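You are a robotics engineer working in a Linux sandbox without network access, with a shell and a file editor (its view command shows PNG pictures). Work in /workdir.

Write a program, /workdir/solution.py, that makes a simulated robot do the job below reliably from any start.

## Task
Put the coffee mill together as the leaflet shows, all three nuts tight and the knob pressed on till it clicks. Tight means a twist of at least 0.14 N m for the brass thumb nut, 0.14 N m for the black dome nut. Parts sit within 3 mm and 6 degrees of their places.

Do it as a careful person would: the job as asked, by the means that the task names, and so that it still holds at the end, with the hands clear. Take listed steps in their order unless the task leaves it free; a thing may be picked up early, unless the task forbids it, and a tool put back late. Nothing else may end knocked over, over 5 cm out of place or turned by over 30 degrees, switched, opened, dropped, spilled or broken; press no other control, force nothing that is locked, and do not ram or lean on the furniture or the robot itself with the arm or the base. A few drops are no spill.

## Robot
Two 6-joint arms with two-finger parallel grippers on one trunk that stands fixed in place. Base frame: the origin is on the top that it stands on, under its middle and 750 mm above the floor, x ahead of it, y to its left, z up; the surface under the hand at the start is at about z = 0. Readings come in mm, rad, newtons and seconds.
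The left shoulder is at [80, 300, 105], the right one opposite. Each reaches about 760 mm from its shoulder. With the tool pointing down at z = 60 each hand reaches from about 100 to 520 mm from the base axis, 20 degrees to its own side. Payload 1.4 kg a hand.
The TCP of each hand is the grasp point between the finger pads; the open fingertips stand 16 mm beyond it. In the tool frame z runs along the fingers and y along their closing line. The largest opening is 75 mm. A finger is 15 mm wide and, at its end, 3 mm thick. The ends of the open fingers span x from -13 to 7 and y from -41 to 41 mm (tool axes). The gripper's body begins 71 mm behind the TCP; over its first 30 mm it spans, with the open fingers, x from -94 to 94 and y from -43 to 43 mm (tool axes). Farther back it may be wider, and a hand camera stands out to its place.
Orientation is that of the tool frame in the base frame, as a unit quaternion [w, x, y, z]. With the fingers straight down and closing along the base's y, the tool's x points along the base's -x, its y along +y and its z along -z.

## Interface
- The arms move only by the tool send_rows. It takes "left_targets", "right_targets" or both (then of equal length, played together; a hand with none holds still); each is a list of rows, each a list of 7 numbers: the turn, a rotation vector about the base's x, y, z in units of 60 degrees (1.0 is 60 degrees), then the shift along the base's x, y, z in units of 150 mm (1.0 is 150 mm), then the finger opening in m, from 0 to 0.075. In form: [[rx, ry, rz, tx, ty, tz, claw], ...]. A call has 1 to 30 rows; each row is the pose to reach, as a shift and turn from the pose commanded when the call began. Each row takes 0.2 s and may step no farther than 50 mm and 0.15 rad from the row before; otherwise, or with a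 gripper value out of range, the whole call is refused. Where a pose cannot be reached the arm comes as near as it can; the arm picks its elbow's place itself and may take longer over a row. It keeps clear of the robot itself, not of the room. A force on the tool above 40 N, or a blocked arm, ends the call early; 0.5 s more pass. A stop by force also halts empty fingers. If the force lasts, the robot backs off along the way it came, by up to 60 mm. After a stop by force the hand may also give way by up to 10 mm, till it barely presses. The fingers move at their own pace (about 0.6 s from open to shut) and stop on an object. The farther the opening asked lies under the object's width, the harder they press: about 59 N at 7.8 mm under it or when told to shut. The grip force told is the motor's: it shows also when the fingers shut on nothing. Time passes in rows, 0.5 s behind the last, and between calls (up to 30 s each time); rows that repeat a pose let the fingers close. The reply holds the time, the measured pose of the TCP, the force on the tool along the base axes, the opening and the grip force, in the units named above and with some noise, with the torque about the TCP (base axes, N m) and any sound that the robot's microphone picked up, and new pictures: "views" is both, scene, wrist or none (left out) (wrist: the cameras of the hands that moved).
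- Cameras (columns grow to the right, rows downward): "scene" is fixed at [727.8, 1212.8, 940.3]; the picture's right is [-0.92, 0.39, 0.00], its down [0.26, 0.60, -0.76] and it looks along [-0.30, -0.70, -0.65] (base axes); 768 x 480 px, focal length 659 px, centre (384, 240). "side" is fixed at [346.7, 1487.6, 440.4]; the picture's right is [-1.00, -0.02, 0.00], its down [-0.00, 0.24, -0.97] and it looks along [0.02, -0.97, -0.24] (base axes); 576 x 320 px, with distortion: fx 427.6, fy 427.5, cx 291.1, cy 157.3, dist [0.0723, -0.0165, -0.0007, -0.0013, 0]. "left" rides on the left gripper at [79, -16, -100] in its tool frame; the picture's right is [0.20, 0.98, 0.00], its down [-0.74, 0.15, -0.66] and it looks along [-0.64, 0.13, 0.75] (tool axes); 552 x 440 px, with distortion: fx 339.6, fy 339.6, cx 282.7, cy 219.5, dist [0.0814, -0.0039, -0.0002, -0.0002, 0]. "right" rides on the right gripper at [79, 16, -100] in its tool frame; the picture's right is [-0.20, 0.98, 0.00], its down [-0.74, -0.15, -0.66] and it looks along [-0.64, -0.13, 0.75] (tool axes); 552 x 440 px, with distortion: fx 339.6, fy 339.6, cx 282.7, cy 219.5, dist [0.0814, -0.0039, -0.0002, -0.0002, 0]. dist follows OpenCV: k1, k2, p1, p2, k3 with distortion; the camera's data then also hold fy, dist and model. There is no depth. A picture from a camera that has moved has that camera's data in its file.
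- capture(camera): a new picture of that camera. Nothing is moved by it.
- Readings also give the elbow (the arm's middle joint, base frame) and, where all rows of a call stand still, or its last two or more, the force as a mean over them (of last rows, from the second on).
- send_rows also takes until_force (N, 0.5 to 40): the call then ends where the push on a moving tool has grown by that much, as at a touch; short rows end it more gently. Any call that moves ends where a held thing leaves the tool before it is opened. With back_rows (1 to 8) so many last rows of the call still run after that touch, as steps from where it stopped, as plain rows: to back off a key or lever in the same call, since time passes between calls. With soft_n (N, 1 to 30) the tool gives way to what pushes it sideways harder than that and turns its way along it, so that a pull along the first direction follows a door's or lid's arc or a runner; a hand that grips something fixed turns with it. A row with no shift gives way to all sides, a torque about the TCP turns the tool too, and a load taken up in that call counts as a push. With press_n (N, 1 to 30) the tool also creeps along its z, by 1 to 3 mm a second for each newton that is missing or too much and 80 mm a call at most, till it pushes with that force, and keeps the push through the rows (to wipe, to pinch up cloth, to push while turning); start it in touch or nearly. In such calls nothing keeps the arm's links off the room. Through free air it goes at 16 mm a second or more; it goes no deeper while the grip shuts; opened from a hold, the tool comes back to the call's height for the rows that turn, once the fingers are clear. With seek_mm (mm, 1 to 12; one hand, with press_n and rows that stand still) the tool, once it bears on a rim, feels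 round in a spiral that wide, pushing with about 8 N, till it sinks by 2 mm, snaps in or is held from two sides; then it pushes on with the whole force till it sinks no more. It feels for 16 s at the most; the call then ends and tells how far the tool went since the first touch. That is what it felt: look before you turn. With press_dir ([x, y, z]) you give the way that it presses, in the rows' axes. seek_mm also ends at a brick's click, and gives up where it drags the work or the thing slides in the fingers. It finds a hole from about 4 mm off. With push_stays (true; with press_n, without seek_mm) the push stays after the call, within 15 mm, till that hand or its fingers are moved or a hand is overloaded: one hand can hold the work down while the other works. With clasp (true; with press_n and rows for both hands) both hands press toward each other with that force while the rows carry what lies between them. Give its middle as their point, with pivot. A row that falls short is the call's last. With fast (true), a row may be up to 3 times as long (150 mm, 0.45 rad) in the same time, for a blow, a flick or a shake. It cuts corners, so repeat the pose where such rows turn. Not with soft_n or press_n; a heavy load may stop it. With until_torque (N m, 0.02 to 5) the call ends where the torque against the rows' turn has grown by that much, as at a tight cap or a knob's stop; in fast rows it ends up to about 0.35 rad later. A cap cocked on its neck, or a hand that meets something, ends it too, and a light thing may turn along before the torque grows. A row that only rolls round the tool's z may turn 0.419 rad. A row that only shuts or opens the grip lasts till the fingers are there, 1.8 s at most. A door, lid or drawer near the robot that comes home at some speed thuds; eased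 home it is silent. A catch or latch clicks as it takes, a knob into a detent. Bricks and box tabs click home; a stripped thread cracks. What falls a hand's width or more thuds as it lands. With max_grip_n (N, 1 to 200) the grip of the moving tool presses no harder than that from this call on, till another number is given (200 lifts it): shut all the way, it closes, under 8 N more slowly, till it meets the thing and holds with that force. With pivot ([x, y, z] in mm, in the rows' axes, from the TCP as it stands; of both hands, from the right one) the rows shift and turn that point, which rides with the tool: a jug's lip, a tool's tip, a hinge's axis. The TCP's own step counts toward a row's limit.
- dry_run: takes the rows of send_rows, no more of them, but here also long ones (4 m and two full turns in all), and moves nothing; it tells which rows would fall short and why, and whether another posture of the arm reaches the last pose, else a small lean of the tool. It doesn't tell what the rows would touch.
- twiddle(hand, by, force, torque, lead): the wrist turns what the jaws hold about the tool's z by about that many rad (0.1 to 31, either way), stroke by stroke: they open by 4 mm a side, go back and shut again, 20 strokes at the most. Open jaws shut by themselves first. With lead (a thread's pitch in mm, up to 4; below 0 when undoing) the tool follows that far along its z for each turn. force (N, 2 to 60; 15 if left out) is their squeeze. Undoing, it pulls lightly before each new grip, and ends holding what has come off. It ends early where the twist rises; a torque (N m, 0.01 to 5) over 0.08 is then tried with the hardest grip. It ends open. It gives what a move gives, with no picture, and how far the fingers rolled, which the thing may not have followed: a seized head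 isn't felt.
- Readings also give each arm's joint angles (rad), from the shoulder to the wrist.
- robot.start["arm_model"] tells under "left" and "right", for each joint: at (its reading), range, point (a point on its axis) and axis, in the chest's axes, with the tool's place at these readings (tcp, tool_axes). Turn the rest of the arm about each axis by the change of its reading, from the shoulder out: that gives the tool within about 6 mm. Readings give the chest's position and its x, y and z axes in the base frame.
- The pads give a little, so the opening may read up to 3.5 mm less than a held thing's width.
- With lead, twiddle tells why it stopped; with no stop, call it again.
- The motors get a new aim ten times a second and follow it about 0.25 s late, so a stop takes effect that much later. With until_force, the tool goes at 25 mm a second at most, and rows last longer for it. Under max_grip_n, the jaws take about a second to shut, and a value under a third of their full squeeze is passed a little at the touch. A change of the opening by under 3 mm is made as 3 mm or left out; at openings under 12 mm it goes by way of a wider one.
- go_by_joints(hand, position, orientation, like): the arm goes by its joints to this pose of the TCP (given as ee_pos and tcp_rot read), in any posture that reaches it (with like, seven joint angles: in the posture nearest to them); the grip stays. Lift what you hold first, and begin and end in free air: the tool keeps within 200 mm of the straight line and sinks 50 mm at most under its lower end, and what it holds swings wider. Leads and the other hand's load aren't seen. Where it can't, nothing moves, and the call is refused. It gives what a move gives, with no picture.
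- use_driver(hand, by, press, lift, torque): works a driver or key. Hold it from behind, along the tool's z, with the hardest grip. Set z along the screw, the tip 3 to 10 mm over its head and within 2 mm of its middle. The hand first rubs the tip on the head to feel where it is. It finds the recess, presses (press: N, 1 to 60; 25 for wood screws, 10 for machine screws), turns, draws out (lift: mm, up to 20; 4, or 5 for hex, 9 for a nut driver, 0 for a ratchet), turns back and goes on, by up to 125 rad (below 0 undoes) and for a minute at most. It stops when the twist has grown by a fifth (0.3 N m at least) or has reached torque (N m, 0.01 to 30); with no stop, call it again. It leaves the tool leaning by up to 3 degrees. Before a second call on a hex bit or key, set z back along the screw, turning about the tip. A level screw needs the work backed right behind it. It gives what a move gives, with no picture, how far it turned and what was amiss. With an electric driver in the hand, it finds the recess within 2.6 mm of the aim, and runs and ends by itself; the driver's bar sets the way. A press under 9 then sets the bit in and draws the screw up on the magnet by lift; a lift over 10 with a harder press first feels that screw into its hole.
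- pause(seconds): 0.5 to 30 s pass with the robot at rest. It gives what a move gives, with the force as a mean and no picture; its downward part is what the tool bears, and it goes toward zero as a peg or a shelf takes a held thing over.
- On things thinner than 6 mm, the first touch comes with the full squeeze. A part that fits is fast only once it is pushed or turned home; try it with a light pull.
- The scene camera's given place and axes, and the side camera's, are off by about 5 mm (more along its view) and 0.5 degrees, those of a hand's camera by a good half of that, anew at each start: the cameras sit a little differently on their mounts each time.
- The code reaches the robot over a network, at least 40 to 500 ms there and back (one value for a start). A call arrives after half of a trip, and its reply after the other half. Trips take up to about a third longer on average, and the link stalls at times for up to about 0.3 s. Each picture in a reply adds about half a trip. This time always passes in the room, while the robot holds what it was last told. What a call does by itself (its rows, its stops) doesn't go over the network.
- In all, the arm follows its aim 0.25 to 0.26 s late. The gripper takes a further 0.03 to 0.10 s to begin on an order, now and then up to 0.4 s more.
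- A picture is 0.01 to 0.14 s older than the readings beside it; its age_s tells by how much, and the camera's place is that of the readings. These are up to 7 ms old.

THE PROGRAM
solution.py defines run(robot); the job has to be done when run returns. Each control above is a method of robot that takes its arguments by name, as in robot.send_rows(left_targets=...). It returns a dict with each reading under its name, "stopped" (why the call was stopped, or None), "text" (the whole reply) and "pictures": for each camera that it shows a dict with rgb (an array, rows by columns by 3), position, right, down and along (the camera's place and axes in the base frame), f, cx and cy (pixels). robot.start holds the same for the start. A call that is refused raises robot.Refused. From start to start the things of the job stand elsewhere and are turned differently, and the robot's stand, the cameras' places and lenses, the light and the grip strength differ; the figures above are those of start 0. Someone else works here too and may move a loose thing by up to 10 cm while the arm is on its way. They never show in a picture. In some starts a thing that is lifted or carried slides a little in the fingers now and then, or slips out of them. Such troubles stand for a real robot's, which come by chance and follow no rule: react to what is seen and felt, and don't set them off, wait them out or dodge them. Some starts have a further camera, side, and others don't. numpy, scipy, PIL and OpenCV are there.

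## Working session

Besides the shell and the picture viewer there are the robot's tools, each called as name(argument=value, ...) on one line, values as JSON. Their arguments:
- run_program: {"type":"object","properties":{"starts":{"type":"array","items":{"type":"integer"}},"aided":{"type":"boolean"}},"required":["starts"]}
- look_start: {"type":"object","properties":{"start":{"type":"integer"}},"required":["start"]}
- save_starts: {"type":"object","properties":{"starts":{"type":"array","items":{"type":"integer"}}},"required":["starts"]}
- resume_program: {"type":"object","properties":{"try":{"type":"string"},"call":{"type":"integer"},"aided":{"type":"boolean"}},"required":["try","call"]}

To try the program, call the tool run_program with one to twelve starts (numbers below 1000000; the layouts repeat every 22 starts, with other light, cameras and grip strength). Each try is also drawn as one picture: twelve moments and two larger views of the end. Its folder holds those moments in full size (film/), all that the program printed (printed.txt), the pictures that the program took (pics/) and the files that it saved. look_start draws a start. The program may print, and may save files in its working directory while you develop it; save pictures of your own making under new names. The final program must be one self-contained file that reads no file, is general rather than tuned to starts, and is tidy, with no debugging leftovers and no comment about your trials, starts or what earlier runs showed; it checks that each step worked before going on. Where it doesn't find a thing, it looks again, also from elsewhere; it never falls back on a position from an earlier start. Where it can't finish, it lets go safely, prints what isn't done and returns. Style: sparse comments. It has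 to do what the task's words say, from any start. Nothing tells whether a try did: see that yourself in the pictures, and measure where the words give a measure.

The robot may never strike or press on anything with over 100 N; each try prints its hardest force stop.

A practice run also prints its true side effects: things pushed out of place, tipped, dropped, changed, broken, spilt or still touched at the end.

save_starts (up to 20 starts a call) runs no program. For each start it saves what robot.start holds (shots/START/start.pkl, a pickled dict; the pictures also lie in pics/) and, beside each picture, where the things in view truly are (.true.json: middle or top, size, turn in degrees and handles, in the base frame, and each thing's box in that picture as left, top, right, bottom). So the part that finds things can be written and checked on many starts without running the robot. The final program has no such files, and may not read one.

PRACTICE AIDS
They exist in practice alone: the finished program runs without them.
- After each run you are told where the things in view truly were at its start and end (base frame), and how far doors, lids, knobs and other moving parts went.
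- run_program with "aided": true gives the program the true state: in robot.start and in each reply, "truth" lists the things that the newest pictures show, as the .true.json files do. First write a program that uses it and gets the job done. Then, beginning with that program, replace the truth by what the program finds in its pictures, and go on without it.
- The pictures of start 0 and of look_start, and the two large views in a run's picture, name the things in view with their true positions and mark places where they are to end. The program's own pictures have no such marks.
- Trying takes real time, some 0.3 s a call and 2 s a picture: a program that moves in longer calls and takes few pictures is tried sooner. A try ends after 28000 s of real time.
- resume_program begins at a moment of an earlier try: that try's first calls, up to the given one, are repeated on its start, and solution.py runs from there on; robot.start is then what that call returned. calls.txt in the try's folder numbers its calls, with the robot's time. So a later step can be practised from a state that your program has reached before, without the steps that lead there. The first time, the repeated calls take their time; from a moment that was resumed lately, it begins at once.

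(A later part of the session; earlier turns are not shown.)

```bash
cd /workdir && cat src/40_belief.py src/50_arm.py src/60_world.py
```

```text
# ---------------------------------------------------------------- what is believed, and how surely

NODES = 44


class Uncertain:
    """A pose together with how it depends on the errors of all nodes."""

    def __init__(self, T, J=None):
        self.T, self.J = T, np.zeros((6, 6 * NODES)) if J is None else J

    def __matmul__(self, other):
        if isinstance(other, Uncertain):
            return Uncertain(self.T @ other.T, adjoint(inv(other.T)) @ self.J + other.J)
        return Uncertain(self.T @ other, adjoint(inv(other)) @ self.J)

    def inverse(self):
        return Uncertain(inv(self.T), -adjoint(self.T) @ self.J)


class Node:
    def __init__(self, index):
        self.at, self.T, self.total = slice(6 * index, 6 * index + 6), np.eye(4), np.zeros(6)

    def value(self):
        U = Uncertain(self.T)
        U.J[:, self.at] = np.eye(6)
        return U


class Belief:
    """A Kalman filter over poses: the links of both arms, the cameras and all things."""

    def __init__(self):
        self.nodes, self.cov = [], np.zeros((6 * NODES, 6 * NODES))

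    def add(self, cov, T=None):
        node = Node(len(self.nodes))
        self.nodes.append(node)
        self.reset(node, node.T if T is None else T, cov)
        return node

    def reset(self, node, T, cov):
        self.assign(node, Uncertain(T))
        self.loosen(node, cov)

    def assign(self, node, U):
        rows = U.J @ self.cov
        node.T, self.cov[node.at], self.cov[:, node.at] = U.T, rows, rows.T
        self.cov[node.at, node.at] = rows @ U.J.T

    def loosen(self, node, cov):
        self.cov[node.at, node.at] += cov

    def fade(self, node, keep, cov):
        U = node.value()
        self.assign(node, Uncertain(step(np.eye(4), keep * twist(np.eye(4), node.T)), keep * U.J))
        self.loosen(node, (1 - keep ** 2) * cov)

    def spread(self, U):
        return U.J @ self.cov @ U.J.T

    def surprise(self, U, T, info, pull=0.0):
        S = self.spread(U)
        g = pull + info @ twist(U.T, T)
        return float(g @ np.linalg.pinv(info + info @ S @ info, 1e-12, True) @ g)

    def update(self, U, T, info, pull=0.0):
        """Take in that U was measured as T, with this information matrix."""
        across = self.cov @ U.J.T
        gain = across @ np.linalg.inv(np.eye(6) + info @ U.J @ across)
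        change = gain @ (pull + info @ twist(U.T, T))
        self.cov -= gain @ info @ across.T
        self.cov = (self.cov + self.cov.T) / 2
        for node in self.nodes:
            node.T, node.total = step(node.T, change[node.at]), node.total + change[node.at]

    def tell(self, U, T, mm, deg):
        self.update(U, T, np.diag(1 / np.diag(spread(mm, deg))))


# ---------------------------------------------------------------- the arms

DOWN = np.diag([-1.0, 1.0, -1.0])
UPPER, FORE, CROOK = 264.03, math.hypot(244.98, 60.03), math.atan2(60.03, 244.98)
FLANGE = pose((-44, 0, -166.3), DOWN)
STIFFNESS = vec(80, 80, 80, 10.5, 10.5, 10) * 1000
FRICTION = vec(2, 3, 4, 4, 4, 5) / 1000
LEVER = vec(350, 350, 350, 240, 170, 90)
WANDER = adjoint(pose((0, 0, -80))) @ spread(0.9, 0.25) @ adjoint(pose((0, 0, -80))).T
FREE = np.inf
RAISED = vec(0, -0.35, 1.3, 1.2, 0, 0)


class Stuck(Exception):
    """A step could not be done."""


def links(q):
    a, b, c, d = rz(q[0]), ry(q[1]), ry(q[2] - PI / 2), ry(q[3] - PI / 2)
    return [pose(a[:, 0] * 20, a), pose(b[:, 2] * UPPER, b), pose(c @ (244.98, 0, 60.03), c), pose(d[:, 2] * -74, d),
            pose(R=rx(q[4])), pose(R=rz(q[5])) @ FLANGE]


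def sag_terms(q):
    """Rows of: link, axis and how much of each unknown sag this posture brings about."""
    lean, fore = q[1] + q[2] + q[3] - PI, math.sin(q[1] + q[2] - CROOK)
    return [(0, 2, q[0]), (1, 1, math.sin(q[1])), (1, 1, fore), (2, 1, fore), (3, 1, math.sin(lean)),
            (4, 0, math.cos(lean) * math.sin(q[4]))]


def hand_turn(heading, lean=0.0, bank=0.0):
    """Tool axes for fingers that point down, leant forward along the heading and banked across it."""
    return rz(heading) @ ry(-lean) @ rz(bank) @ DOWN


def quaternion_turn(q):
    return Rotation.from_quat(np.roll(q, -1)).as_matrix()


class Arm:
    """One arm. Joint values q are as read; poses are where the tool truly is believed to be."""

    def __init__(self, robot, name, belief):
        self.robot, self.name, self.belief = robot, name, belief
        self.side = 1 if name == "left" else -1
        start = robot.start
        model = start["arm_model"][name]
        self.base = pose(np.add(start["chest position"], [*model["point"][0][:2], 0]).round())
        self.lo, self.hi = np.sort([self.from_readings(v) for v in np.transpose(model["range"])], 0)
        self.errors = [belief.add(spread(mm, deg)) for mm, deg in (
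            ((7, 7, 3), (0.5, 0.8, 1.3)), ((4, 1, 2), (0.3, 1.3, 0.3)), (2, (0.3, 1.3, 0.3)),
            ((3, 1, 2), (0.3, 2.2, 0.3)), (1.5, (2.2, 0.3, 0.3)), (1, (0.3, 0.3, 2.2)), ((1.5, 1.5, 3), 0.3))]
        self.sag = belief.add(spread(vec(0.25, 0.6, 0.5) * DEG, (0.5, 0.6, 0.6)))
        self.wander = belief.add(WANDER)
        self.read(start)
        self.aim, self.bias, self.visited, self.opening, self.held = self.q, np.zeros(6), self.q, OPEN, None
        mount = inv(self.forward(self.q)) @ Picture(start["pictures"][name]).given
        self.given_mount, self.mount = mount, belief.add(spread((1.9, 1.9, 3.5), 0.35), mount)

    def from_readings(self, j):
        return vec(-self.side * j[0], j[1], j[3], j[4], self.side * (j[5] - PI / 2), self.side * j[6])

    def read(self, reply):
        q = self.from_readings(reply[self.name + "_joint angles"])
        J = self.jacobian(q)[:3]
        miss = np.subtract(reply[self.name + "_ee_pos"], self.forward(q)[:3, 3])
        self.q = q + J.T @ np.linalg.solve(J @ J.T + 1e4 * np.eye(3), miss)
        self.width, self.squeeze = reply[self.name + "_width"], reply[self.name + "_grip_force"]
        self.force = np.array(reply.get(self.name + "_mean force", reply[self.name + "_force"]))
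        self.torque, self.reply = np.array(reply[self.name + "_torque"]), reply

    def frames(self, q, corrected=False):
        T, out = self.base, []
        bend = np.zeros((7, 3))
        if corrected:
            for (link, axis, share), size in zip(sag_terms(q), self.sag.total):
                bend[link, axis] += share * size
        for k, link in enumerate(links(q) + [np.eye(4)]):
            if corrected:
                T = T @ self.errors[k].T @ pose(R=rot(bend[k])) if k < 5 else T @ self.errors[k].T
            out.append(T)
            T = T @ link
        return out

    def forward(self, q):
        return self.frames(q)[-1]

    def jacobian(self, q, point=None):
        frames = np.array(self.frames(q))
        axes = frames[range(6), :3, (2, 1, 1, 1, 0, 2)]
        point = frames[-1, :3, 3] if point is None else point
        return np.vstack([np.cross(axes, point - frames[:6, :3, 3]).T, axes.T])

    def backward(self, T):
        wrist = apply(T, (-44, 0, -166.3)) - self.base[:3, 3]
        swing = math.atan2(wrist[1], wrist[0])
        M = rz(-swing) @ T[:3, :3] @ DOWN
        lean = math.atan2(M[0, 2], M[2, 2])
        x, z = math.hypot(wrist[0], wrist[1]) - 20 + 74 * math.sin(lean), wrist[2] + 74 * math.cos(lean)
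        far = min(max(math.hypot(x, z), 60), UPPER + FORE - 1e-3)
        shoulder = math.atan2(x, z) - math.acos((UPPER ** 2 + far ** 2 - FORE ** 2) / (2 * UPPER * far))
        elbow = PI + CROOK - math.acos((UPPER ** 2 + FORE ** 2 - far ** 2) / (2 * UPPER * FORE))
        return vec(swing, shoulder, elbow, lean + PI - shoulder - elbow, -math.asin(min(1, max(-1, M[1, 2]))),
                   math.atan2(M[1, 0], M[1, 1]))

    def leeway(self, q):
        return min((q - self.lo).min(), (self.hi - q).min(), q[2] - CROOK - 0.12)

    def place(self, q):
        return self.frames(q, True)[-1] @ self.wander.T

    def solve(self, T, margin=0.02):
        """The joint values that bring the tool to T, or None."""
        guess = T
        for n in range(3):
            q = self.backward(guess)
            if self.leeway(q) < margin - (0.2, 0.02, 0)[n]:
                return None
            if n < 2:
                guess = T @ inv(self.place(q)) @ self.forward(q)
        return q

    def tool(self):
        moved = norm((self.q - self.visited) * LEVER)
        self.belief.fade(self.wander, math.exp(-moved / 700), WANDER)
        self.visited = self.q
        frames = self.frames(self.q, True)
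        U, back = Uncertain(frames[-1]), inv(frames[-1])
        for node, T in zip(self.errors, frames):
            U.J[:, node.at] = adjoint(back @ T)
        for k, (link, axis, share) in enumerate(sag_terms(self.q)):
            U.J[:, self.sag.at.start + k] = share * U.J[:, self.errors[link].at.start + 3 + axis]
        return U @ self.wander.value()

    def camera(self):
        return self.tool() @ self.mount.value()

    @property
    def T(self):
        return self.place(self.q)

    def rows(self, aims, openings=None):
        rows, origin = [], self.forward(self.aim)
        for q, opening in zip(aims, openings or [self.opening] * len(aims)):
            T = self.forward(q)
            turn, shift = rotvec(T[:3, :3] @ origin[:3, :3].T) / (60 * DEG), (T[:3, 3] - origin[:3, 3]) / 150
            rows.append([*map(float, turn), *map(float, shift), opening / 1000])
        return {self.name + "_targets": rows}

    def allowed(self, path):
        """Whether the robot's own check lets the arm through these joint values, coming from above."""
        top = RAISED + path[0] * (1, 0, 0, 0, 0, 1)
        aims = [*np.linspace(self.aim, top, 6)[1:], *np.linspace(top, path[0], 5)[1:], *path[1:]]
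        return "meet" not in self.robot.dry_run(**self.rows(aims))["text"]

    def send(self, aims, openings=None, **options):
        """Play joint aims as rows. False if the call ended early."""
        aims = [np.clip(q, self.lo + 0.004, self.hi - 0.004) for q in aims]
        self.read(self.robot.send_rows(**self.rows(aims, openings), **options))
        self.opening = openings[-1] if openings else self.opening
        whole = not self.reply["stopped"] and "out of reach" not in self.reply["text"]
        self.aim = aims[-1] if whole else self.q
        return whole

    def anchor(self, q):
        """Go to joint values by an absolute command, so that the aim is known exactly."""
        T = self.forward(q)
        like = [-self.side * q[0], q[1], 0, q[2], q[3], self.side * q[4] + PI / 2, self.side * q[5]]
        self.read(self.robot.go_by_joints(hand=self.name, position=T[:3, 3].tolist(), like=[float(v) for v in like],
                                          orientation=np.roll(Rotation.from_matrix(T[:3, :3]).as_quat(), 1).tolist()))
        self.aim = q

    def play(self, aims, pace=40.0, **options):
        """Go through joint aims, at most `pace` mm a row."""
        rows, q = [], self.aim
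        for goal in aims:
            n = max(1, math.ceil(norm((goal - q) * LEVER) / (1.5 * pace)))
            while True:
                way = [q + (goal - q) * k / n for k in range(n + 1)]
                poses = [self.forward(v) for v in way]
                steps = np.array([twist(a, b) for a, b in zip(poses, poses[1:])])
                worst = max(np.linalg.norm(steps[:, :3], axis=1).max() / pace,
                            np.linalg.norm(steps[:, 3:], axis=1).max() / min(0.14, 0.04 + pace / 100))
                if worst <= 1:
                    break
                n = max(n + 1, math.ceil(n * worst))
            rows, q = rows + way[1:], goal
        rows.append(rows[-1])
        return all(self.send(rows[k:k + 30], **options) for k in range(0, len(rows), 30))

    def follow(self, path, pace=40.0, **options):
        """Go through joint values, aiming past each by what friction and load hold back."""
        aims = [b + self.bias + FRICTION * np.tanh((b - a) / 0.002) for a, b in zip([self.q] + path, path)]
        return self.play(aims, pace, **options)

    def straight(self, start, goal, gap=12.0, margin=0.01):
        """Joint values along the straight way between two poses, or None."""
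        w = rotvec(goal[:3, :3] @ start[:3, :3].T)
        d = goal[:3, 3] - start[:3, 3]
        n = max(1, math.ceil(max(norm(d), 150 * norm(w)) / gap))
        path = []
        for k in range(1, n + 1):
            path.append(self.solve(pose(start[:3, 3] + d * k / n, rot(w * k / n) @ start[:3, :3]), margin))
            if path[-1] is None:
                return None
        return path

    def line(self, goal, pace=12.0, **options):
        path = self.straight(self.T, goal, max(pace, 6.0) * 0.95, 0.005)
        if path is None:
            raise Stuck(f"the {self.name} hand cannot reach")
        return self.follow(path, pace, **options)

    def miss(self, goal, point):
        return apply(goal, point) - apply(self.T, point)

    def settle(self, goal, within=0.5, point=(0, 0, 10), tries=8, upright=0.5):
        """Nudge the aim till a point of the tool is where the goal has it; height counts by `upright`."""
        for _ in range(tries):
            if norm(self.miss(goal, point) * (1, 1, upright)) < within and norm(twist(self.T, goal)[3:]) < 0.02:
                return True
            q = self.solve(goal, 0.005)
            if q is None:
                return False
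            error = np.clip(q - self.q, -0.03, 0.03)
            lead = np.clip(self.aim - self.q, -0.05, 0.05)
            wanted = self.bias + 0.7 * FRICTION * np.tanh(error / 0.001)
            lead = np.where((wanted - lead) * error > 0, wanted, lead)
            self.play([self.q + lead + 0.8 * error])
            self.bias = np.clip(self.bias + 0.15 * (self.aim - self.q - self.bias), -0.03, 0.03)
        return False

    def yielded(self, wrench, point=None):
        """How far the aim must lead the joints to press with this force (N) and torque (N mm) at a point."""
        J = self.jacobian(self.q, None if point is None else apply(self.forward(self.q), point))
        return J.T @ wrench / STIFFNESS

    def jaws(self, opening, **options):
        self.opening = float(min(max(opening, 0.0), OPEN))
        self.send([self.aim] * 4, **options)


# ---------------------------------------------------------------- the table and what is on it

SEEN = 0.56
ON_TABLE = spread((3, 3, 0.1), (0.1, 0.1, 3))
SKIN = finger_skin()
MIDWAY = vec(0, -0.18, 1.5, 1.33, 0, 0)


def about(point, cov):
    A = adjoint(pose(point))
    return A @ cov @ A.T


class Thing:
    """A part, or the easel. Its pose counts from its parent: an arm, another thing or the table (None)."""

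    def __init__(self, belief, name, solid):
        self.belief, self.name, self.solid = belief, name, solid
        self.node, self.parent, self.known, self.done = belief.add(ON_TABLE), None, False, False
        self.slack = ON_TABLE
        self.skin = solid.P[np.unique(np.round(solid.P / 6), axis=0, return_index=True)[1]]

    def tool(self):
        return self.node.value() if self.parent is None else self.parent.tool() @ self.node.value()

    @property
    def T(self):
        return self.node.T if self.parent is None else self.parent.T @ self.node.T

    @property
    def middle(self):
        return apply(self.T, self.solid.middle)

    def hang(self, parent, slack):
        U = self.tool()
        self.belief.assign(self.node, U if parent is None else parent.tool().inverse() @ U)
        self.parent, self.slack = parent, slack

    def put(self, T, cov, parent=None, slack=ON_TABLE):
        self.belief.reset(self.node, T, cov)
        self.parent, self.slack, self.known = parent, slack, True


def balls(arm, q, width):
    """Middles and radii of balls that cover an arm; the hand's come first, and their number."""
    frames = arm.frames(q, True)
    y, half = -17.0 * arm.side, max(32.0, width / 2 + 8)
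    hand = [(a, b, -79, 19) for a in (-78, -55, -32, -10) for b in np.linspace(-half, half, 5)]
    hand += [(87, y, -107, 21), (50, y, -112, 10), (15, y, -118, 10), (-44, 0, -118, 32), (-44, 0, -160, 32)]
    fingers = [np.c_[(SKIN + (0, width / 2, 0)) * (1, s, 1), np.zeros(len(SKIN))] for s in (1, -1)]
    hand = np.vstack(fingers + [hand])
    shoulder, elbow, wrist = (frames[k][:3, 3] for k in (1, 2, 3))
    P = np.vstack([apply(frames[6] @ arm.wander.T, hand[:, :3]), apply(frames[4], [(45, 0, 0), (70, 0, 0), (0, 0, 38)]),
                   np.linspace(wrist, elbow, 6), np.linspace(elbow, shoulder, 6)[1:4]])
    return P, np.r_[hand[:, 3], 33, 33, 33, 38, [42] * 8], len(hand) + 2


def segment_distance(P, a, b):
    t = np.clip((P - a) @ (b - a) / ((b - a) @ (b - a)), 0, 1)
    return np.linalg.norm(P - a - t[:, None] * (b - a), axis=1)


def strain(arm, q):
    """How awkward a posture is."""
    return 0.15 * q[5] ** 2 + 0.6 * q[4] ** 2 + 0.03 / (arm.leeway(q) + 0.02)


class World:
    def __init__(self, robot):
        self.robot, self.belief, self.solids = robot, Belief(), kit()
        self.left, self.right = self.arms = [Arm(robot, name, self.belief) for name in ("left", "right")]
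        names = ["easel", "body", "drawer", "hopper", "lid", "block", "spindle", "crank", "ring", "wheel", "knob",
                 "dome", "nut 1", "nut 2"]
        self.things = {name: Thing(self.belief, name, self.solids[name.split()[0]]) for name in names}
        self.fixed = {name: self.belief.add(spread((4, 4, 8), 0.5), Picture(data).given)
                      for name, data in robot.start["pictures"].items() if name not in ("left", "right")}
        self.fingers = [Solid([finger(s)], 2) for s in (1, -1)]
        self.slide = Solid([box(*SLIDE)], 8, 4)
        self.jaws = Solid([finger(1, OPEN), finger(-1, OPEN)], 1)
        self.jaws.keep_edges(self.jaws.P[:, 2] > np.where(self.jaws.P[:, 0] > 0, -48, -40))
        self.rng = np.random.default_rng(1)

    def __getitem__(self, name):
        return self.things[name]

    def other(self, arm):
        return self.right if arm is self.left else self.left

    # ------------------------------------------------------------ room to move

    def obstacles(self, arm=None, skip=()):
        return [(t.solid, t.T) for t in self.things.values()
                if t.known and t not in skip and (arm is None or t.parent is not arm)]

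    def room(self, arm, path, width, load=None, obstacles=None, floor=0.0):
        """The least gap between the arm, with a load (thing, pose in the tool), and anything else."""
        gap, points, radii = np.inf, [], []
        post = arm.base[:3, 3]
        for q in path:
            P, r, hand = balls(arm, q, width)
            if load:
                extra = apply(arm.place(q) @ load[1], load[0].skin)
                P, r, hand = np.vstack([extra, P]), np.r_[np.zeros(len(extra)), r], hand + len(extra)
            own = np.minimum(segment_distance(P[:hand], post * (1, 1, 0), post) - 58,
                             segment_distance(P[:hand], post, P[-4]) - 46)
            gap = min(gap, (own - r[:hand]).min())
            points.append(P)
            radii.append(r)
        P, r = np.vstack(points), np.concatenate(radii)
        other = self.other(arm)
        Q, s, _ = balls(other, other.q, other.width)
        some = (s > 0) | (np.arange(len(s)) % 5 == 0)
        Q, s = np.vstack([Q[some], other.base[:3, 3]]), np.r_[np.maximum(s[some], 5), 60]
        near = np.all((P > Q.min(0) - 150) & (P < Q.max(0) + 150), 1)
        if near.any():
            gap = min(gap, (np.linalg.norm(P[near, None] - Q, axis=2) - s - r[near, None]).min() - 10)
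        gap = min(gap, (P[:, 2] - r).min() - floor, (np.hypot(P[:, 0], P[:, 1]) - r).min() - 52)
        for solid, T in self.obstacles(arm) if obstacles is None else obstacles:
            near = np.linalg.norm(P - apply(T, solid.middle), axis=1) - r < solid.radius + 40
            if near.any():
                gap = min(gap, (solid.distance(apply(inv(T), P[near])) - r[near]).min())
        return gap

    def carried(self, arm):
        return arm.held and (arm.held, arm.held.node.T)

    def route(self, arm, goal):
        """Joint values to pass on the way to a goal, high above the table where the way is long."""
        width, load, obstacles = max(arm.width, arm.opening), self.carried(arm), self.obstacles(arm)

        def room(*way):
            path = [q for a, b in zip(way, way[1:]) for q in np.linspace(a, b, 2 + int(norm((b - a) * LEVER) / 18))]
            return self.room(arm, path or way, width, load, obstacles)

        def raised(q, t):
            low, high = (v + q * (1, 0, 0, 0, 0, 1) for v in (MIDWAY, RAISED))
            return q + (low - q) * t if t <= 1 else low + (high - low) * (t - 1)

        def lowest(q):
            T = arm.place(q)
            P = apply(T, [(0, 0, TIP), (87, 0, -107)])
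            return min(P[0, 2], P[1, 2] - 21, apply(T @ load[1], load[0].skin)[:, 2].min() if load else np.inf)

        ends = room(arm.q), room(goal)
        need = [min(20.0, e - min(2.0, 0.3 * abs(e)) - 0.2) for e in ends]
        short = norm((goal - arm.q) * LEVER) < 160
        if short and room(arm.q, goal) > min(need):
            return [goal]
        levels = (0, 0.2, 0.4, 0.7, 1, 1.3, 1.6, 2)
        options = []
        for q, least in zip((arm.q, goal), need):
            high = [raised(q, t) for t in levels if t == 2 or lowest(raised(q, t)) > 135]
            options.append([(v, least) for v in high if room(q, v) > least])
        pairs = sorted(itertools.product(*(enumerate(o) for o in options)), key=lambda p: p[0][0] + p[1][0])
        for (_, (a, _)), (_, (b, _)) in pairs:
            if room(a, b) > min(20.0, room(a) - 2, room(b) - 2):
                return [a, b, goal]
        ways = []
        for q, least in zip((arm.q, goal), need):
            for k in range(150):
                via = np.clip(q + self.rng.normal(size=6) * (30 + k) / LEVER, arm.lo + 0.05, arm.hi - 0.05)
                top = raised(via, 2)
                if arm.leeway(via) > 0.03 and room(via) > least and room(q, via, top) > least:
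                    ways.append([via, top])
                    break
        if len(ways) == 2 and room(ways[0][1], ways[1][1]) > 10:
            return ways[0] + ways[1][::-1] + [goal]
        raise Stuck(f"no free way for the {arm.name} arm")

    def travel(self, arm, goal):
        for _ in range(3):
            way = self.route(arm, goal)
            if arm.follow([b for a, b in zip([arm.q] + way, way) if b is goal or norm(b - a) > 0.01]):
                return True
            if norm((goal - arm.q) * LEVER) < 25:
                return True
        return False

    # ------------------------------------------------------------ looking

    def screens(self, camera, arm=None, skip=None):
        """What may hide a thing: (solid, pose in the camera's axes, margin)."""
        back = inv(camera)
        found = [(t.solid, back @ t.T, -0.3 if t.parent or skip and skip.parent else 1.0)
                 for t in self.things.values() if t.known and t is not skip]
        for a in self.arms:
            grow, tool = (0.6 if a is arm else 12), back @ a.T
            found += [(f, tool @ pose((0, s * a.width / 2, 0)), grow) for f, s in zip(self.fingers, (1, -1))]
            found.append((self.slide, tool, grow))
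        return found

    def measure(self, pic, camera, thing, arm=None, slack=None, need=SEEN):
        """Refine a thing's pose, and the camera's, on one picture. Gives the fit, or None."""
        slack = thing.slack if slack is None else slack
        U = camera().inverse() @ thing.tool()
        fit = locate(pic, thing.solid, U.T, self.belief.spread(U) + slack, self.screens(camera().T, arm, thing),
                     self.rng)
        if fit is None or fit.score < need * thing.solid.crisp:
            return None
        info, pull = fit.blunted()
        fit.moved = self.belief.surprise(U, fit.T, info, pull) > 18
        if fit.moved:
            self.belief.loosen(thing.node, slack)
        self.belief.update(U, fit.T, info, pull)
        return fit

    def snap(self, arm):
        return Picture(self.robot.capture(camera=arm.name)["pictures"][arm.name])

    def look(self, arm, *things):
        """Take a picture and refine the given things, after what the hand holds."""
        pic = self.snap(arm)
        order = dict.fromkeys(([arm.held] if arm.held else []) + list(things))
        return {t: self.measure(pic, arm.camera, t, arm) for t in order if t.known}

    def vantage(self, arm, point, wish, far=190.0, skip=()):
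        """A posture from which the hand camera sees a point, looking as nearly along `wish` as it can."""
        mount, options = arm.mount.T, []
        ray = mount[:3, :3] @ unit(vec(0, -0.3, 1))
        for heading, lean, d in itertools.product(np.arange(24) * PI / 12, np.arange(-30, 61, 10) * DEG, (1, 1.3, 1.7)):
            R = hand_turn(heading, lean)
            q = arm.solve(pose(point - R @ (mount[:3, 3] + ray * far * d), R), 0.06)
            if q is not None:
                options.append((math.acos(min(1, unit(wish) @ R @ ray)) + 0.5 * (d - 1) + 0.1 * strain(arm, q), q))
        obstacles, load = self.obstacles(arm), self.carried(arm)
        for _, q in sorted(options, key=lambda o: o[0]):
            eye = apply(arm.place(q), mount[:3, 3])
            if any(solid.hides(apply(inv(T), [point]), apply(inv(T), eye))[0] for solid, T in self.obstacles(arm, skip)):
                continue
            if self.room(arm, [q], max(arm.width, arm.opening), load, obstacles) > 14:
                return q
        return None

    def gauge_camera(self, arm, pic):
        """Correct the hand camera's place by the outline of the open fingers."""
        U = arm.mount.value().inverse()
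        fit = locate(pic, self.jaws, U.T, self.belief.spread(U) + spread(0.3, 0.1), (), self.rng)
        if fit and fit.score > 0.6:
            self.belief.update(U, fit.T, *fit.blunted())
            return True
        return False
```

```bash
cd /workdir && cat src/80_handling.py dev/H.py dev/X.py dev/x6.py dev/x5.py dev/x8.py dev/O.py dev/d1.py
```

```text
# ---------------------------------------------------------------- taking and fitting parts

class Hold:
    """Where an upright part is pinched: at (x, y), fingertips down to `level`, across `width`."""

    def __init__(self, x, y, level, width, headings=None, cost=0.0):
        self.x, self.y, self.level, self.width, self.cost = x, y, level, width, cost
        self.headings = np.arange(24) * PI / 12 if headings is None else np.array(headings) * DEG

    def tool(self, heading, lean):
        R = hand_turn(heading, lean)
        p = vec(self.x, self.y, 0) - R @ (-1.5, 0, 11)
        p[2] = self.level - min(R[2] @ (x, 0, TIP) for x in (-5.4, 5.9))
        return pose(p, R)


class Seat:
    """Where a part belongs: on `parent` at `place`; it may catch at `gates` and is free above `clear`."""

    def __init__(self, parent, place, gates, clear, play):
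        self.parent, self.place, self.gates, self.clear, self.play = parent, place, gates, clear, play


ACROSS = [h + d for h in (0, 180) for d in (0, 15, -15, 30, -30)]
HOLDS = {
    "drawer": [Hold(0, -3.9, 27, 7.8, (90, 270))],
    "ring": [Hold(0, 0, 14.7, 42)],
    "spindle": [Hold(0, 0, 50, 9.8)],
    "hopper": [Hold(0, 0, 36.5, 19.2, ACROSS)],
    "nut": [Hold(0, 0, 4.5, 21.9)],
    "lid": [Hold(0, 0, 7, 29.8)],
    "wheel": [Hold(0, 0, 1.5, 39.2)],
    "crank": [Hold(28, 0, 1, 14, (0, 180))],
    "dome": [Hold(0, 0, 2, 21.4)],
}
SEATS = {
    "ring": Seat("body", (0, 0, POCKET), [14], 14, 1.0),
    "spindle": Seat("body", (0, 0, POCKET), [8], 30, 0.6),
    "hopper": Seat("body", (0, 0, PLATE), [54.5, 41.9, 33.5, 17, 8], 91, 0.8),
    "nut 1": Seat("body", (STUD, STUD, PLATE + EAR), [12.5], 13, 0.8),
    "nut 2": Seat("body", (-STUD, -STUD, PLATE + EAR), [12.5], 13, 0.8),
    "lid": Seat("spindle", (0, 0, 60), [45, 32.4, 24], 45, 0.6),
    "wheel": Seat("spindle", (0, 0, 74), [31, 18.4, 10], 31, 0.8),
    "crank": Seat("spindle", (0, 0, 84), [21, 8.4], 21, 0.6),
    "dome": Seat("spindle", (0, 0, 91.4), [13.6], 14, 0.8),
}
LEANS = np.array([0, 8, 16, 22, 28, 34, 40, 46, -8, -16, -24, -32]) * DEG


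def lifted(T, height):
    return shifted(T, (0, 0, height))


class Handler:
    def __init__(self, world):
        self.world, self.belief = world, world.belief

    def reach(self, arm, T, heights, margin=0.05):
        """Joint values for a pose raised by each height, or None."""
        path = []
        for h in heights:
            path.append(arm.solve(lifted(T, h), margin))
            if path[-1] is None:
                return None
        return path

    def goals(self, thing):
        seat = SEATS[thing.name]
        parent = self.world[seat.parent]
        turns = thing.solid.turns or 24
        if thing.name == "crank":
            ahead = yaw_of(inv(parent.T) @ self.world["body"].T)
            return [pose(seat.place, rz(round(ahead / (PI / 2)) * PI / 2))]
        return [pose(seat.place, rz(2 * PI * k / turns)) for k in range(turns)]

    def plan(self, arm, thing):
        world, seat = self.world, SEATS[thing.name]
        parent, start = world[seat.parent], thing.T
        obstacles = world.obstacles(skip=[thing])
        goals, options, known = self.goals(thing), [], {}

        def rated(T, heights):
            key = (*np.round(T[:3].ravel() * 20), heights[-1])
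            if key not in known:
                path = self.reach(arm, T, heights)
                known[key] = path and (max(strain(arm, q) for q in path), path)
            return known[key]

        for hold in HOLDS[thing.name.split()[0]]:
            for lean, heading in itertools.product(LEANS, hold.headings):
                G = hold.tool(heading, lean)
                take = rated(start @ G, (0, 45))
                for goal in goals if take else ():
                    give = rated(parent.T @ goal @ G, (0, seat.clear + 8))
                    if give:
                        options.append((take[0] + 2 * give[0] + lean ** 2 + hold.cost, hold, G, goal, take[1], give[1]))
        options.sort(key=lambda o: o[0])
        rooms = {}
        for _, hold, G, goal, take, give in options:
            for path in (take, give):
                if id(path) not in rooms:
                    rooms[id(path)] = world.room(arm, path, hold.width + 14, None, obstacles, -2)
            if min(rooms[id(take)], rooms[id(give)]) > 0:
                if arm.allowed(take[::-1]):
                    return hold, G, goal
                rooms[id(take)] = -1
        return None

    def take(self, arm, thing, hold, G):
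        world = self.world
        arm.opening = min(OPEN, hold.width + 24)
        arm.jaws(arm.opening)
        world.travel(arm, arm.solve(lifted(thing.T @ G, 45), 0))
        near = [thing] + [t for t in world.things.values() if t.known and t is not thing and not t.parent and
                          t.name != "easel" and norm(t.middle - thing.middle) < 200]
        world.look(arm, *near)
        arm.line(lifted(thing.T @ G, 14))
        world.look(arm, thing)
        arm.line(lifted(thing.T @ G, 2), 6)
        arm.settle(thing.T @ G, 0.7, upright=1)
        world.look(arm, thing)
        arm.settle(thing.T @ G, 0.7, upright=1)
        arm.jaws(0)
        self.attach(arm, thing, vec(hold.x, hold.y, hold.level + 4))
        arm.line(lifted(arm.T, 45), 8)
        world.look(arm)

    def attach(self, arm, thing, point):
        """Note that the fingers have shut on a point of the thing, which centres and squares it."""
        thing.hang(arm, about(point, spread(1.2, 2.5)))
        arm.held = thing
        T = thing.node.T
        to_tool = adjoint(inv(pose(apply(T, point))) @ T)
        back = np.linalg.inv(to_tool)
        self.belief.loosen(thing.node, back @ spread((0.4, 2, 0.3), (1.5, 0.5, 1.5)) @ back.T)
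        U = thing.node.value() @ (inv(T) @ pose(apply(T, point)))
        axis = T[:3, 2]
        square = pose(U.T[:3, 3] * (1, 0, 1), rot(np.cross(axis, unit(axis * (1, 0, 1)))))
        self.belief.tell(U, square, (FREE, 0.25, FREE), (0.5, FREE, FREE))




SPOTS = np.array([(x, y) for x in np.arange(-4, 4.1, 0.25) for y in np.arange(-4, 4.1, 0.25)])


class Fitting:
    """A held part on its way down to its seat. Heights and offsets count from the seat."""

    def __init__(self, world, arm, thing, seat, goal):
        self.world, self.arm, self.thing, self.seat, self.goal = world, arm, thing, seat, goal
        self.parent, self.spot = world[seat.parent], np.zeros(2)

    def offset(self):
        return twist(self.parent.T @ self.goal, self.thing.T)

    def tool_at(self, height, spot=None, turn=0.0):
        x, y = self.spot if spot is None else spot
        return self.parent.T @ self.goal @ flat(x, y, turn, height) @ inv(self.thing.node.T)

    def joints(self, height, spot=None, turn=0.0):
        q = self.arm.solve(self.tool_at(height, spot, turn), 0.005)
        if q is None:
            raise Stuck(f"the {self.thing.name} cannot be brought over its place")
        return q

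    def look(self):
        mill = [t for t in self.world.things.values() if t.done]
        return self.world.look(self.arm, self.world["body"], *mill)

    def touched(self, height):
        U = (self.parent.tool() @ self.goal).inverse() @ self.thing.tool()
        self.world.belief.tell(U, pose(U.T[:3, 3] * (1, 1, 0) + height * UP, U.T[:3, :3]), (FREE, FREE, 0.35), FREE)

    def sink(self, height):
        """Aim the part at a height. Gives the height that it comes to."""
        now = self.offset()[2]
        path = [self.joints(h) for h in np.linspace(now, height, 2 + int(abs(now - height) / 5))[1:]]
        self.arm.follow(path, 6)
        return self.offset()[2]

    def peck(self, gate, tries=8):
        """Try the likeliest spots on a rim in turn till the part sinks."""
        chance = np.exp(-0.5 * np.sum(SPOTS ** 2, 1) / self.doubt ** 2)
        near = np.linalg.norm(SPOTS[:, None] - SPOTS, axis=2) < self.seat.play + 0.3
        for n in range(tries):
            chance *= 1 - 0.85 * np.exp(-(np.linalg.norm(SPOTS - self.offset()[:2], axis=1) / self.seat.play) ** 4)
            spot = SPOTS[np.argmax(near @ chance)]
            aim = spot - self.drift
            path = [self.joints(gate + h, aim) for h in (2.5, 2.5, -1, -4.5)]
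            self.arm.follow([self.joints(gate + 2.5, self.offset()[:2])] + path)
            off = self.offset()
            self.drift += 0.4 * (off[:2] - spot)
            P_('    peck', gate, spot, f6(off).round(1), self.arm.force)
            if off[2] < gate - 1.5:
                self.spot = off[:2]
                return True
        return False

    def lower(self):
        seat = self.seat
        self.doubt, self.drift = 1.0, np.zeros(2)
        for gate in seat.gates:
            if self.offset()[2] > gate + 5:
                self.arm.line(self.tool_at(gate + 3), 10)
                self.look()
            if self.offset()[2] > gate + 1:
                self.arm.settle(self.tool_at(min(gate + 3, self.offset()[2])), 0.6, self.thing.node.T[:3, 3], 3, 0.2)
            P_('   gate', gate, f6(self.offset()).round(1))
            for _ in range(4):
                h = self.sink(gate - 4.5)
                P_('   sink', f6(self.offset()).round(1), self.arm.force)
                if h < gate - 2:
                    break
                self.look()
                P_('   look', f6(self.offset()).round(1))
                self.touched(gate)
                P_('   told', f6(self.offset()).round(1))
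                if self.peck(gate):
                    break
                self.doubt *= 1.4
            else:
                return False
        h = self.sink(-4)
        P_('   home', f6(self.offset()).round(1), self.arm.force)
        return h < 2

    def sweep(self, G, heights, width):
        """The longest clockwise turn (from, to) about the seat that the hand can make with this hold."""
        arm, world = self.arm, self.world
        axis, obstacles = self.parent.T @ self.goal, world.obstacles(skip=[self.thing])
        turns, good = np.arange(48) * PI / 24, []
        for turn in turns:
            path = [arm.solve(axis @ flat(0, 0, turn, h) @ G, 0.04) for h in heights]
            good.append(all(q is not None for q in path) and world.room(arm, path, width, None, obstacles) > 1.5)
        best = (0.0, 0.0)
        for k in range(48):
            n = next((n for n in range(48) if not good[(k - n) % 48]), 48) - 1
            if n * PI / 24 > best[0] - best[1]:
                best = (turns[k], turns[k] - n * PI / 24)
        return best


# ================= dev harness
import pickle, time, os, builtins, sys
np.set_printoptions(precision=2, suppress=True, linewidth=220)
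_log = open('log.txt', 'w')
def P_(*a): builtins.print(*a, file=_log, flush=True)
TRUE = {'coffee mill body':'body','grounds drawer':'drawer','ring burr':'ring','burr spindle':'spindle','copper hopper':'hopper','hopper lid':'lid','grind wheel':'wheel','steel crank':'crank','brass thumb nut':'nut','black dome nut':'dome','crank knob':'knob','leaflet':'easel','spindle block':'block'}
class Proxy:
    def __init__(s, robot, n=0): s._r=robot; s.start=robot.start; s.Refused=robot.Refused; s.n=n; s.truth=robot.start.get('truth'); s.t0=time.time(); s.last=None
    def __getattr__(s, k):
        f=getattr(s._r,k)
        def g(**kw):
            r=f(**kw); s.n+=1
            if r.get('truth'): s.truth=r['truth']
            if k not in('capture','dry_run'):
                s.last=r; h='right' if 'right_targets' in kw and 'left_targets' not in kw else kw.get('hand','left')
                extra=[l for l in r['text'].split('\n') if not l.startswith(('time_s','left_','right_','chest','left joints','right joints')) and l]
                if VERBOSE or extra or r['stopped']: P_('  #%d %s t%.0f n%d'%(s.n,k[:4],r.get('time_s',0),len(kw.get(h+'_targets',[]))),h[0],r.get(h+'_ee_pos'),'F',r.get(h+'_mean force',r.get(h+'_force')),'T',r.get(h+'_torque'),'w',r.get(h+'_width'),r.get(h+'_grip_force'),r['stopped'] or '',*extra)
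            return r
        return g
VERBOSE=False
def f6(d): return np.asarray(d)*[1,1,1,57.3,57.3,57.3]
def draw_(pic, items, name):
    im=(255*(pic.rgb[:,:,::-1]/255.)**.7).astype('uint8'); im=cv2.resize(im,None,fx=2,fy=2,interpolation=cv2.INTER_CUBIC)
    for uv,c in items:
        for u,v in (uv+.5)*2-.5: cv2.circle(im,(int(round(u)),int(round(v))),0,c,-1)
    if pic.size[0]==552: im=im[::-1,::-1]
    os.makedirs('o',exist_ok=True); cv2.imwrite('o/%s.jpg'%name,im,[1,90])
measure0=World.measure
def measure(self,pic,camera,thing,arm=None,*a,**k):
    if not hasattr(pic,'n'): pic.n=self.robot.n; pic.items=[]
    before=inv(camera().T)@thing.T; W0=thing.node.T; f=measure0(self,pic,camera,thing,arm,*a,**k); T=inv(camera().T)@thing.T
    o=Outline(pic,thing.solid,T,self.screens(camera().T,arm,thing),1500)
    if len(o.P): pic.items.append((o.place(T)[0],(0,0,255) if f else (255,0,255))); draw_(pic,pic.items,'%04d'%pic.n)
    if f: P_('   see#%d'%pic.n,thing.name,'s%.2f p%.2f'%(f.score,f.part),'inn',f6(twist(before,f.T)).round(1),'MOVED' if f.moved else '')
    elif len(o.P): P_('   see#%d'%pic.n,thing.name,'FAILED p%.2f'%(o.shown/o.whole))
    return f
World.measure=measure
def bbox_mid(t): return apply(t.T,t.solid.middle)
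def versus(w,*names):
    for n in names:
        t=w[n]; c=[x for x in w.robot.truth or [] if TRUE.get(x['name'])==n.split()[0]]
        if c:
            x=min(c,key=lambda x:norm(x['centre']-bbox_mid(t))); P_('   truth',n,x['centre'],x['yaw'],x['tilt'],x['foot_top_z'],'est-true',(bbox_mid(t)-x['centre']).round(1),'yaw %.1f tilt %.1f'%(yaw_of(t.T)/DEG,tilt_of(t.T)/DEG))
def true_pose(x,solid):
    R=rz(x['yaw']*DEG)
    if TRUE[x['name']]=='knob' and x['tilt']>45: R=R@rx(KNOB_SIGN*x['tilt']*DEG) if KNOB_AXIS=='x' else R@ry(KNOB_SIGN*x['tilt']*DEG)
    T=pose(x['centre']-R@solid.middle,R)
    if x['tilt']<5 and x['foot_top_z'][0]<1: T[2,3]=0
    return T
KNOB_SIGN=1;KNOB_AXIS='y'
def seed(w,layout):
    sys.path.insert(0,'/workdir/dev'); import layouts; k=1
    for x in layouts.LAY[layout]:
        n=TRUE.get(x['name'])
        if n=='nut': n='nut %d'%k; k+=1
        if n: w[n].put(true_pose(x,w[n].solid),spread((1,1,.1),(.1,.1,1)))
    T=w['spindle'].T; w['block'].put(flat(T[0,3],T[1,3],yaw_of(T)),spread((1,1,.1),(.1,.1,1))); w['spindle'].put(pose((0,0,14)),spread((.4,.4,.1),(.5,.5,3)),w['block'],spread((.4,.4,.1),(.5,.5,3)))
def ck(w,name,job=None):
    S=dict(n=w.robot.n,cov=w.belief.cov,nodes=[(n.T,n.total) for n in w.belief.nodes],fixed=list(w.fixed),
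      things={k:(t.parent and t.parent.name,t.known,t.done,t.slack) for k,t in w.things.items()},
      arms=[(a.q,a.aim,a.bias,a.visited,a.opening,a.held and a.held.name,a.given_mount) for a in w.arms])
    pickle.dump(S,open('ck_%s.pkl'%name,'wb'));save_arm(); P_('== CK',name,'call',w.robot.n,'real %.0f'%(time.time()-w.robot.t0))
def restore(robot,path):
    S=pickle.load(open(path,'rb')); r=Proxy(robot,S['n']); st=pickle.load(open(os.path.dirname(path)+'/start.pkl','rb')); pickle.dump(st,open('start.pkl','wb'))
    r.start=st; w=World(r); w.belief.cov=S['cov']
    for n,(T,x) in zip(w.belief.nodes,S['nodes']): n.T,n.total=T,x
    by={**w.things,'left':w.left,'right':w.right,None:None}
    for k,(p,kn,d,sl) in S['things'].items(): t=w[k]; t.parent,t.known,t.done,t.slack=by[p],kn,d,sl
    for a,(q,aim,b,v,o,h,g) in zip(w.arms,S['arms']):
        if 'left_ee_pos' in robot.start: a.read(robot.start)
        else: a.width=max(o,20)
        a.q,a.aim,a.bias,a.visited,a.opening,a.held,a.given_mount=q,aim,b,v,o,by[h],g
    return w
def fresh(robot):
    pickle.dump(robot.start,open('start.pkl','wb')); return World(Proxy(robot))

ARM=[]
send0=Arm.send
def send(self,aims,*a,**k):
    q0,a0=self.q,self.aim;ok=send0(self,aims,*a,**k);ARM.append((self.robot.n,self.name,q0,a0,np.array(aims),self.q,ok,self.held and self.held.name,self.force,k));return ok
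Arm.send=send
def save_arm(): pickle.dump(ARM,open('arm.pkl','wb'))
def layout_of(robot):
    sys.path.insert(0,'/workdir/dev'); import layouts
    b=[x for x in robot.start['truth'] if x['name']=='coffee mill body'][0]
    return min(range(22),key=lambda k:min(norm(np.subtract(x['centre'],b['centre'])) for x in layouts.LAY[k] if x['name']==b['name']))
def views(w,a,name,t,dirs=((1,0),(0,1),(-1,0),(0,-1)),far=150):
    V=[];B=w['body']
    for x,y in dirs:
        d=B.T[:3,:3]@unit(vec(x,y,0));q=w.vantage(a,t.middle+d*10+UP*5,-d-.9*UP,far,[x for x in w.things.values() if x.done]+[B])
        if q is None: continue
        w.travel(a,q);pic=w.snap(a);w.measure(pic,a.camera,B,a)
        V.append((dict(rgb=pic.rgb,f=pic.focal[0],cx=pic.centre[0],cy=pic.centre[1],dist=pic.dist,position=pic.given[:3,3],right=pic.given[:3,0],down=pic.given[:3,1],along=pic.given[:3,2]),inv(a.camera().T)@B.T,w.belief.spread(a.camera().inverse()@B.tool()),inv(a.camera().T)@a.T,a.width))
    pickle.dump(V,open('views_%s.pkl'%name,'wb'))
def put(w,a,H,name,taken=None):
    t=w[name];seat=SEATS[name]
    if taken is None:
        hold,G,goal=H.plan(a,t);P_('plan',name,a.solve(t.T@G),a.solve(w[seat.parent].T@goal@G))
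        H.take(a,t,hold,G);P_('width',a.width,a.squeeze);versus(w,name)
    else: goal=taken;hold=HOLDS[name][0]
    F=Fitting(w,a,t,seat,goal);w.travel(a,F.joints(seat.clear+8));F.look();ok=F.lower();P_('lowered',name,ok);F.look();P_(' look',f6(F.offset()).round(1));versus(w,name)
    return F,hold
def release(w,a,F,hold,up=30):
    t=F.thing;a.follow([a.q]);a.jaws(hold.width+14);t.put(F.goal,spread((.5,.5,.2),(.4,.4,2)),F.parent,spread(.6,1));a.held=None;t.done=True
    a.line(lifted(a.T,up),8);F.look();versus(w,t.name);P_(' final',f6(F.offset()).round(1));ck(w,'put_'+t.name)
def goals(self,thing):
    seat=SEATS[thing.name];turns=4 if thing.name=='crank' else thing.solid.turns or 24
    return [pose(seat.place, rz(2 * PI * k / turns)) for k in range(turns)]
Handler.goals=goals
HOLDS['crank']=[Hold(0,0,1,23.3,(0,180,20,-20,160,200))]
def tru(w,*names):
    P_('   ',[(n,x['yaw'],x['foot_top_z'][0],x['tilt']) for n in names for x in w.robot.truth if TRUE.get(x['name'])==n])
def run(robot):
    global VERBOSE
    w=restore(robot,'/workdir/runs/013_start11/ck_hopper_views.pkl');a=w.left;H=Handler(w)
    a.anchor(a.q);w.right.anchor(RAISED)
    for n in ('lid','wheel','crank'):
        F,h=put(w,a,H,n);release(w,a,F,h,25)
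    F,hold=put(w,a,H,'dome');ck(w,'dome_on')
    t=w['dome'];h=F.offset()[2];a.follow([a.q]);a.jaws(33);a.held=None
    seat=SEATS['dome'];t.put(pose(seat.place+h*UP),spread((.3,.3,1),(.3,.3,1)),w['spindle'],spread((.3,.3,2),(.3,.3,1)));F.goal=pose(seat.place);F.parent=w['body'];F.goal=pose((0,0,POCKET+91.4))
    best=None
    for lean in (0,5,10,15,20,25):
        G=hold.tool(0,lean*DEG);hi,lo=F.sweep(G,(0,6),33);P_('lean',lean,hi/DEG,lo/DEG)
        if best is None or hi-lo>best[0]-best[1]: best=hi,lo,G
    hi,lo,G=best;hi-=.1;lo+=.1
    def J(x,h): return a.solve(w['body'].T@F.goal@flat(0,0,x,h)@G,0.005)
    a.line(lifted(a.T,25));w.travel(a,J(lo,25) if J(lo,25) is not None else J(lo,8));F.look();a.line(a.place(J(lo,h)))
    n=math.ceil((hi-lo)/.25);tight=0
    for k in range(26):
        back=[J(x,h) for x in np.linspace(lo,hi,n+1)];h2=max(0,h-(hi-lo)/2/PI);turn=[J(x,y-1) for x,y in zip(np.linspace(hi,lo,n+1),np.linspace(h,h2,n+1))][1:];h=h2
        a.send([a.aim]+back[1:]+back[-1:]*2+turn+turn[-1:],[33]*(n+2)+[0]*(n+2),fast=True,max_grip_n=28)
        P_('stroke',k,'h %.1f'%h,a.torque,a.force,'lag',((a.aim-a.q)*1000).round(),a.width,a.squeeze)
        w.snap(a);tru(w,'dome','crank','spindle');ck(w,'stroke%d'%k)
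        tight+=abs(a.torque[2])>.22
        if tight>1: break
    a.jaws(33)
def run(robot):
    global VERBOSE
    w=fresh(robot);seed(w,layout_of(robot));a=w.left;H=Handler(w);B=w['body'];VERBOSE=True
    for h in w.arms: P_('gauge',w.gauge_camera(h,Picture(robot.start['pictures'][h.name])))
    a.anchor(a.solve(pose(a.T[:3,3]*(1,1,0)+(-30,0,150),hand_turn(0,.3))));P_('lag',(a.aim-a.q)*1000)
    rng=np.random.default_rng(0)
    for k in range(14):
        while True:
            q=vec(rng.uniform(-.5,1.3),rng.uniform(-.6,.7),rng.uniform(.8,2.2),rng.uniform(.3,1.5),rng.uniform(-.6,.6),rng.uniform(-1.9,1.9))
            if a.place(q)[2,3]>150 and a.place(q)[2,3]<300 and a.place(q)[2,2]<-.5 and w.room(a,list(np.linspace(a.q,q,15)),75)>35: break
        if k<7: a.play([q])
        else:
            n=math.ceil(max(norm((q-a.aim)*LEVER)/90,np.abs(q-a.aim).max()/.25));a.send(list(np.linspace(a.aim,q,n+1)[1:]),fast=True);P_('lag',(a.aim-a.q)*1000);a.send([q])
        P_('lag',(a.aim-a.q)*1000)
    ck(w,'sag')
    hold=Hold(0,0,55.5,15,(90,270));opts=[]
    for hd in hold.headings:
        R=hand_turn(hd,22*DEG);G=pose(vec(0,0,56)-R@(0,0,TIP),R);q=a.solve(B.T@G)
        if q is not None: opts.append((abs(q[5]),G))
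    G=min(opts,key=lambda o:o[0])[1]
    a.jaws(21);w.travel(a,a.solve(lifted(B.T@G,50)));w.look(a,B);a.line(lifted(B.T@G,14),10);w.look(a,B);a.settle(lifted(B.T@G,11),.7,tries=4);a.line(B.T@G,5);w.look(a,B);P_('off',f6(twist(B.T@G,a.T)));ck(w,'in')
    a.jaws(0);P_('width',a.width);B.hang(a,spread(1.5,2));a.held=B;T0=a.T
    for h in (10,20,30,45,60):
        a.line(lifted(T0,h),8);P_('lift',h,f6(twist(T0,a.T)));
    w.look(a);versus(w,'body');T1=lifted(T0,60)
    q=a.solve(T0);s=1 if q[5]>0 else -1
    T2=None
    for s in (1,-1):
        T=turned(shifted(T1,-50*unit((T1[:3,3]-a.base[:3,3])*(1,1,0))),s*UP*70*DEG,B.T[:3,3]-50*unit((T1[:3,3]-a.base[:3,3])*(1,1,0)))
        if a.straight(T1,T): T2=T
    a.follow(a.straight(T1,T2));w.look(a);versus(w,'body');ck(w,'carried')
    for h in (-30,-45,-60): a.line(lifted(T2,h),8);P_('down',h,B.T[2,3],tilt_of(B.T)/DEG)
    a.jaws(21);B.hang(None,ON_TABLE);a.held=None;a.line(lifted(a.T,50),8);w.look(a,B);versus(w,'body');ck(w,'end')
NEAR=vec(0,-.8,2.1,1.38,-.34,1.9);MID=vec(0,-.6,1.92,1.38,-.71,1.9);FAR=vec(0,.15,1.64,1.21,-1,1.85)
def run(robot):
    w=fresh(robot);seed(w,layout_of(robot));out=[]
    if not w['easel'].known: P_('no easel')
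    for a in w.arms:
        a.anchor(a.q);a.follow([a.q+vec(0,-.25,-.15,0,0,0)*.6,RAISED+a.q*(1,0,0,0,0,0)])
    for a,views in ((w.left,[(NEAR,-55),(NEAR,10),(NEAR,75),(NEAR,135),(FAR,135),(FAR,100),(FAR,65),(FAR,30),(FAR,-5),(MID,10)]),(w.right,[(NEAR,55),(NEAR,-5),(MID,-15)])):
        for P,az in views:
            q=P*(1,1,1,1,a.side,a.side)+vec(az*DEG,0,0,0,0,0)
            if w.room(a,list(np.linspace(a.q,q,20)),75)<10: P_('skip',a.name,az,w.room(a,list(np.linspace(a.q,q,20)),75));continue
            a.follow([q]);d=w.robot.capture(camera=a.name)['pictures'][a.name];out.append((a.name,a.q,a.width,d,w.robot.truth))
        if a is w.left: a.follow([RAISED+vec(.5,0,0,0,0,0)])
    a.follow([RAISED+vec(-.5,0,0,0,0,0)]);d=w.robot.capture(camera='scene')['pictures']['scene'];out.append(('scene',(w.left.q,w.right.q),0,d,w.robot.truth))
    pickle.dump(out,open('survey.pkl','wb'))
from S import *
os.makedirs('/tmp/off',exist_ok=True);os.chdir('/tmp/off')
exec(open('/workdir/dev/H.py').read())
P_=print
class Fake:
    Refused=Exception
    def __init__(s,start): s.start=start
    def dry_run(s,**k): return {'text':''}
def off(path):
    path='/workdir/runs/'+path
    st=pickle.load(open(os.path.dirname(path)+'/start.pkl','rb'));return restore(Fake(st),path)
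from O import *
def survey(k): return pickle.load(open('/workdir/runs/023_start%d/survey.pkl'%k,'rb'))
GX,GY=np.meshgrid(np.arange(120,560,12),np.arange(-100,620,12));ZONE=np.c_[GX.ravel(),GY.ravel(),0*GX.ravel()]
def hues(pic):
    t=cv2.GaussianBlur(pic.tone,(0,0),1.0);return t[...,1]-(t[...,0]+t[...,2])/2,t[...,0]-t[...,2],t.mean(2)
if __name__=='__main__':
    ims=[]
    for k in range(110,122):
        p=Picture(survey(k)[-1][3]);g,wm,l=hues(p);uv=p.project(apply(inv(p.given),ZONE));uv=uv[p.within(uv)].astype(int);s=np.c_[g[uv[:,1],uv[:,0]],wm[uv[:,1],uv[:,0]],l[uv[:,1],uv[:,0]]]
        g0=np.median(s[:,0]);t=s[abs(s[:,0]-g0)<.05];print(k,np.percentile(t,(2,50,98),axis=0).T.ravel())
        fg=np.clip(np.maximum(abs(g-g0)/.1,(wm-np.percentile(t[:,1],85))/.3),0,1)
        if k in (111,112,114,115,117,121): ims+=[p.rgb[:,:,::-1],np.repeat((fg*255).astype('uint8')[...,None],3,2)]
    mont(ims,'/workdir/view/a.png',4,480,300)
```

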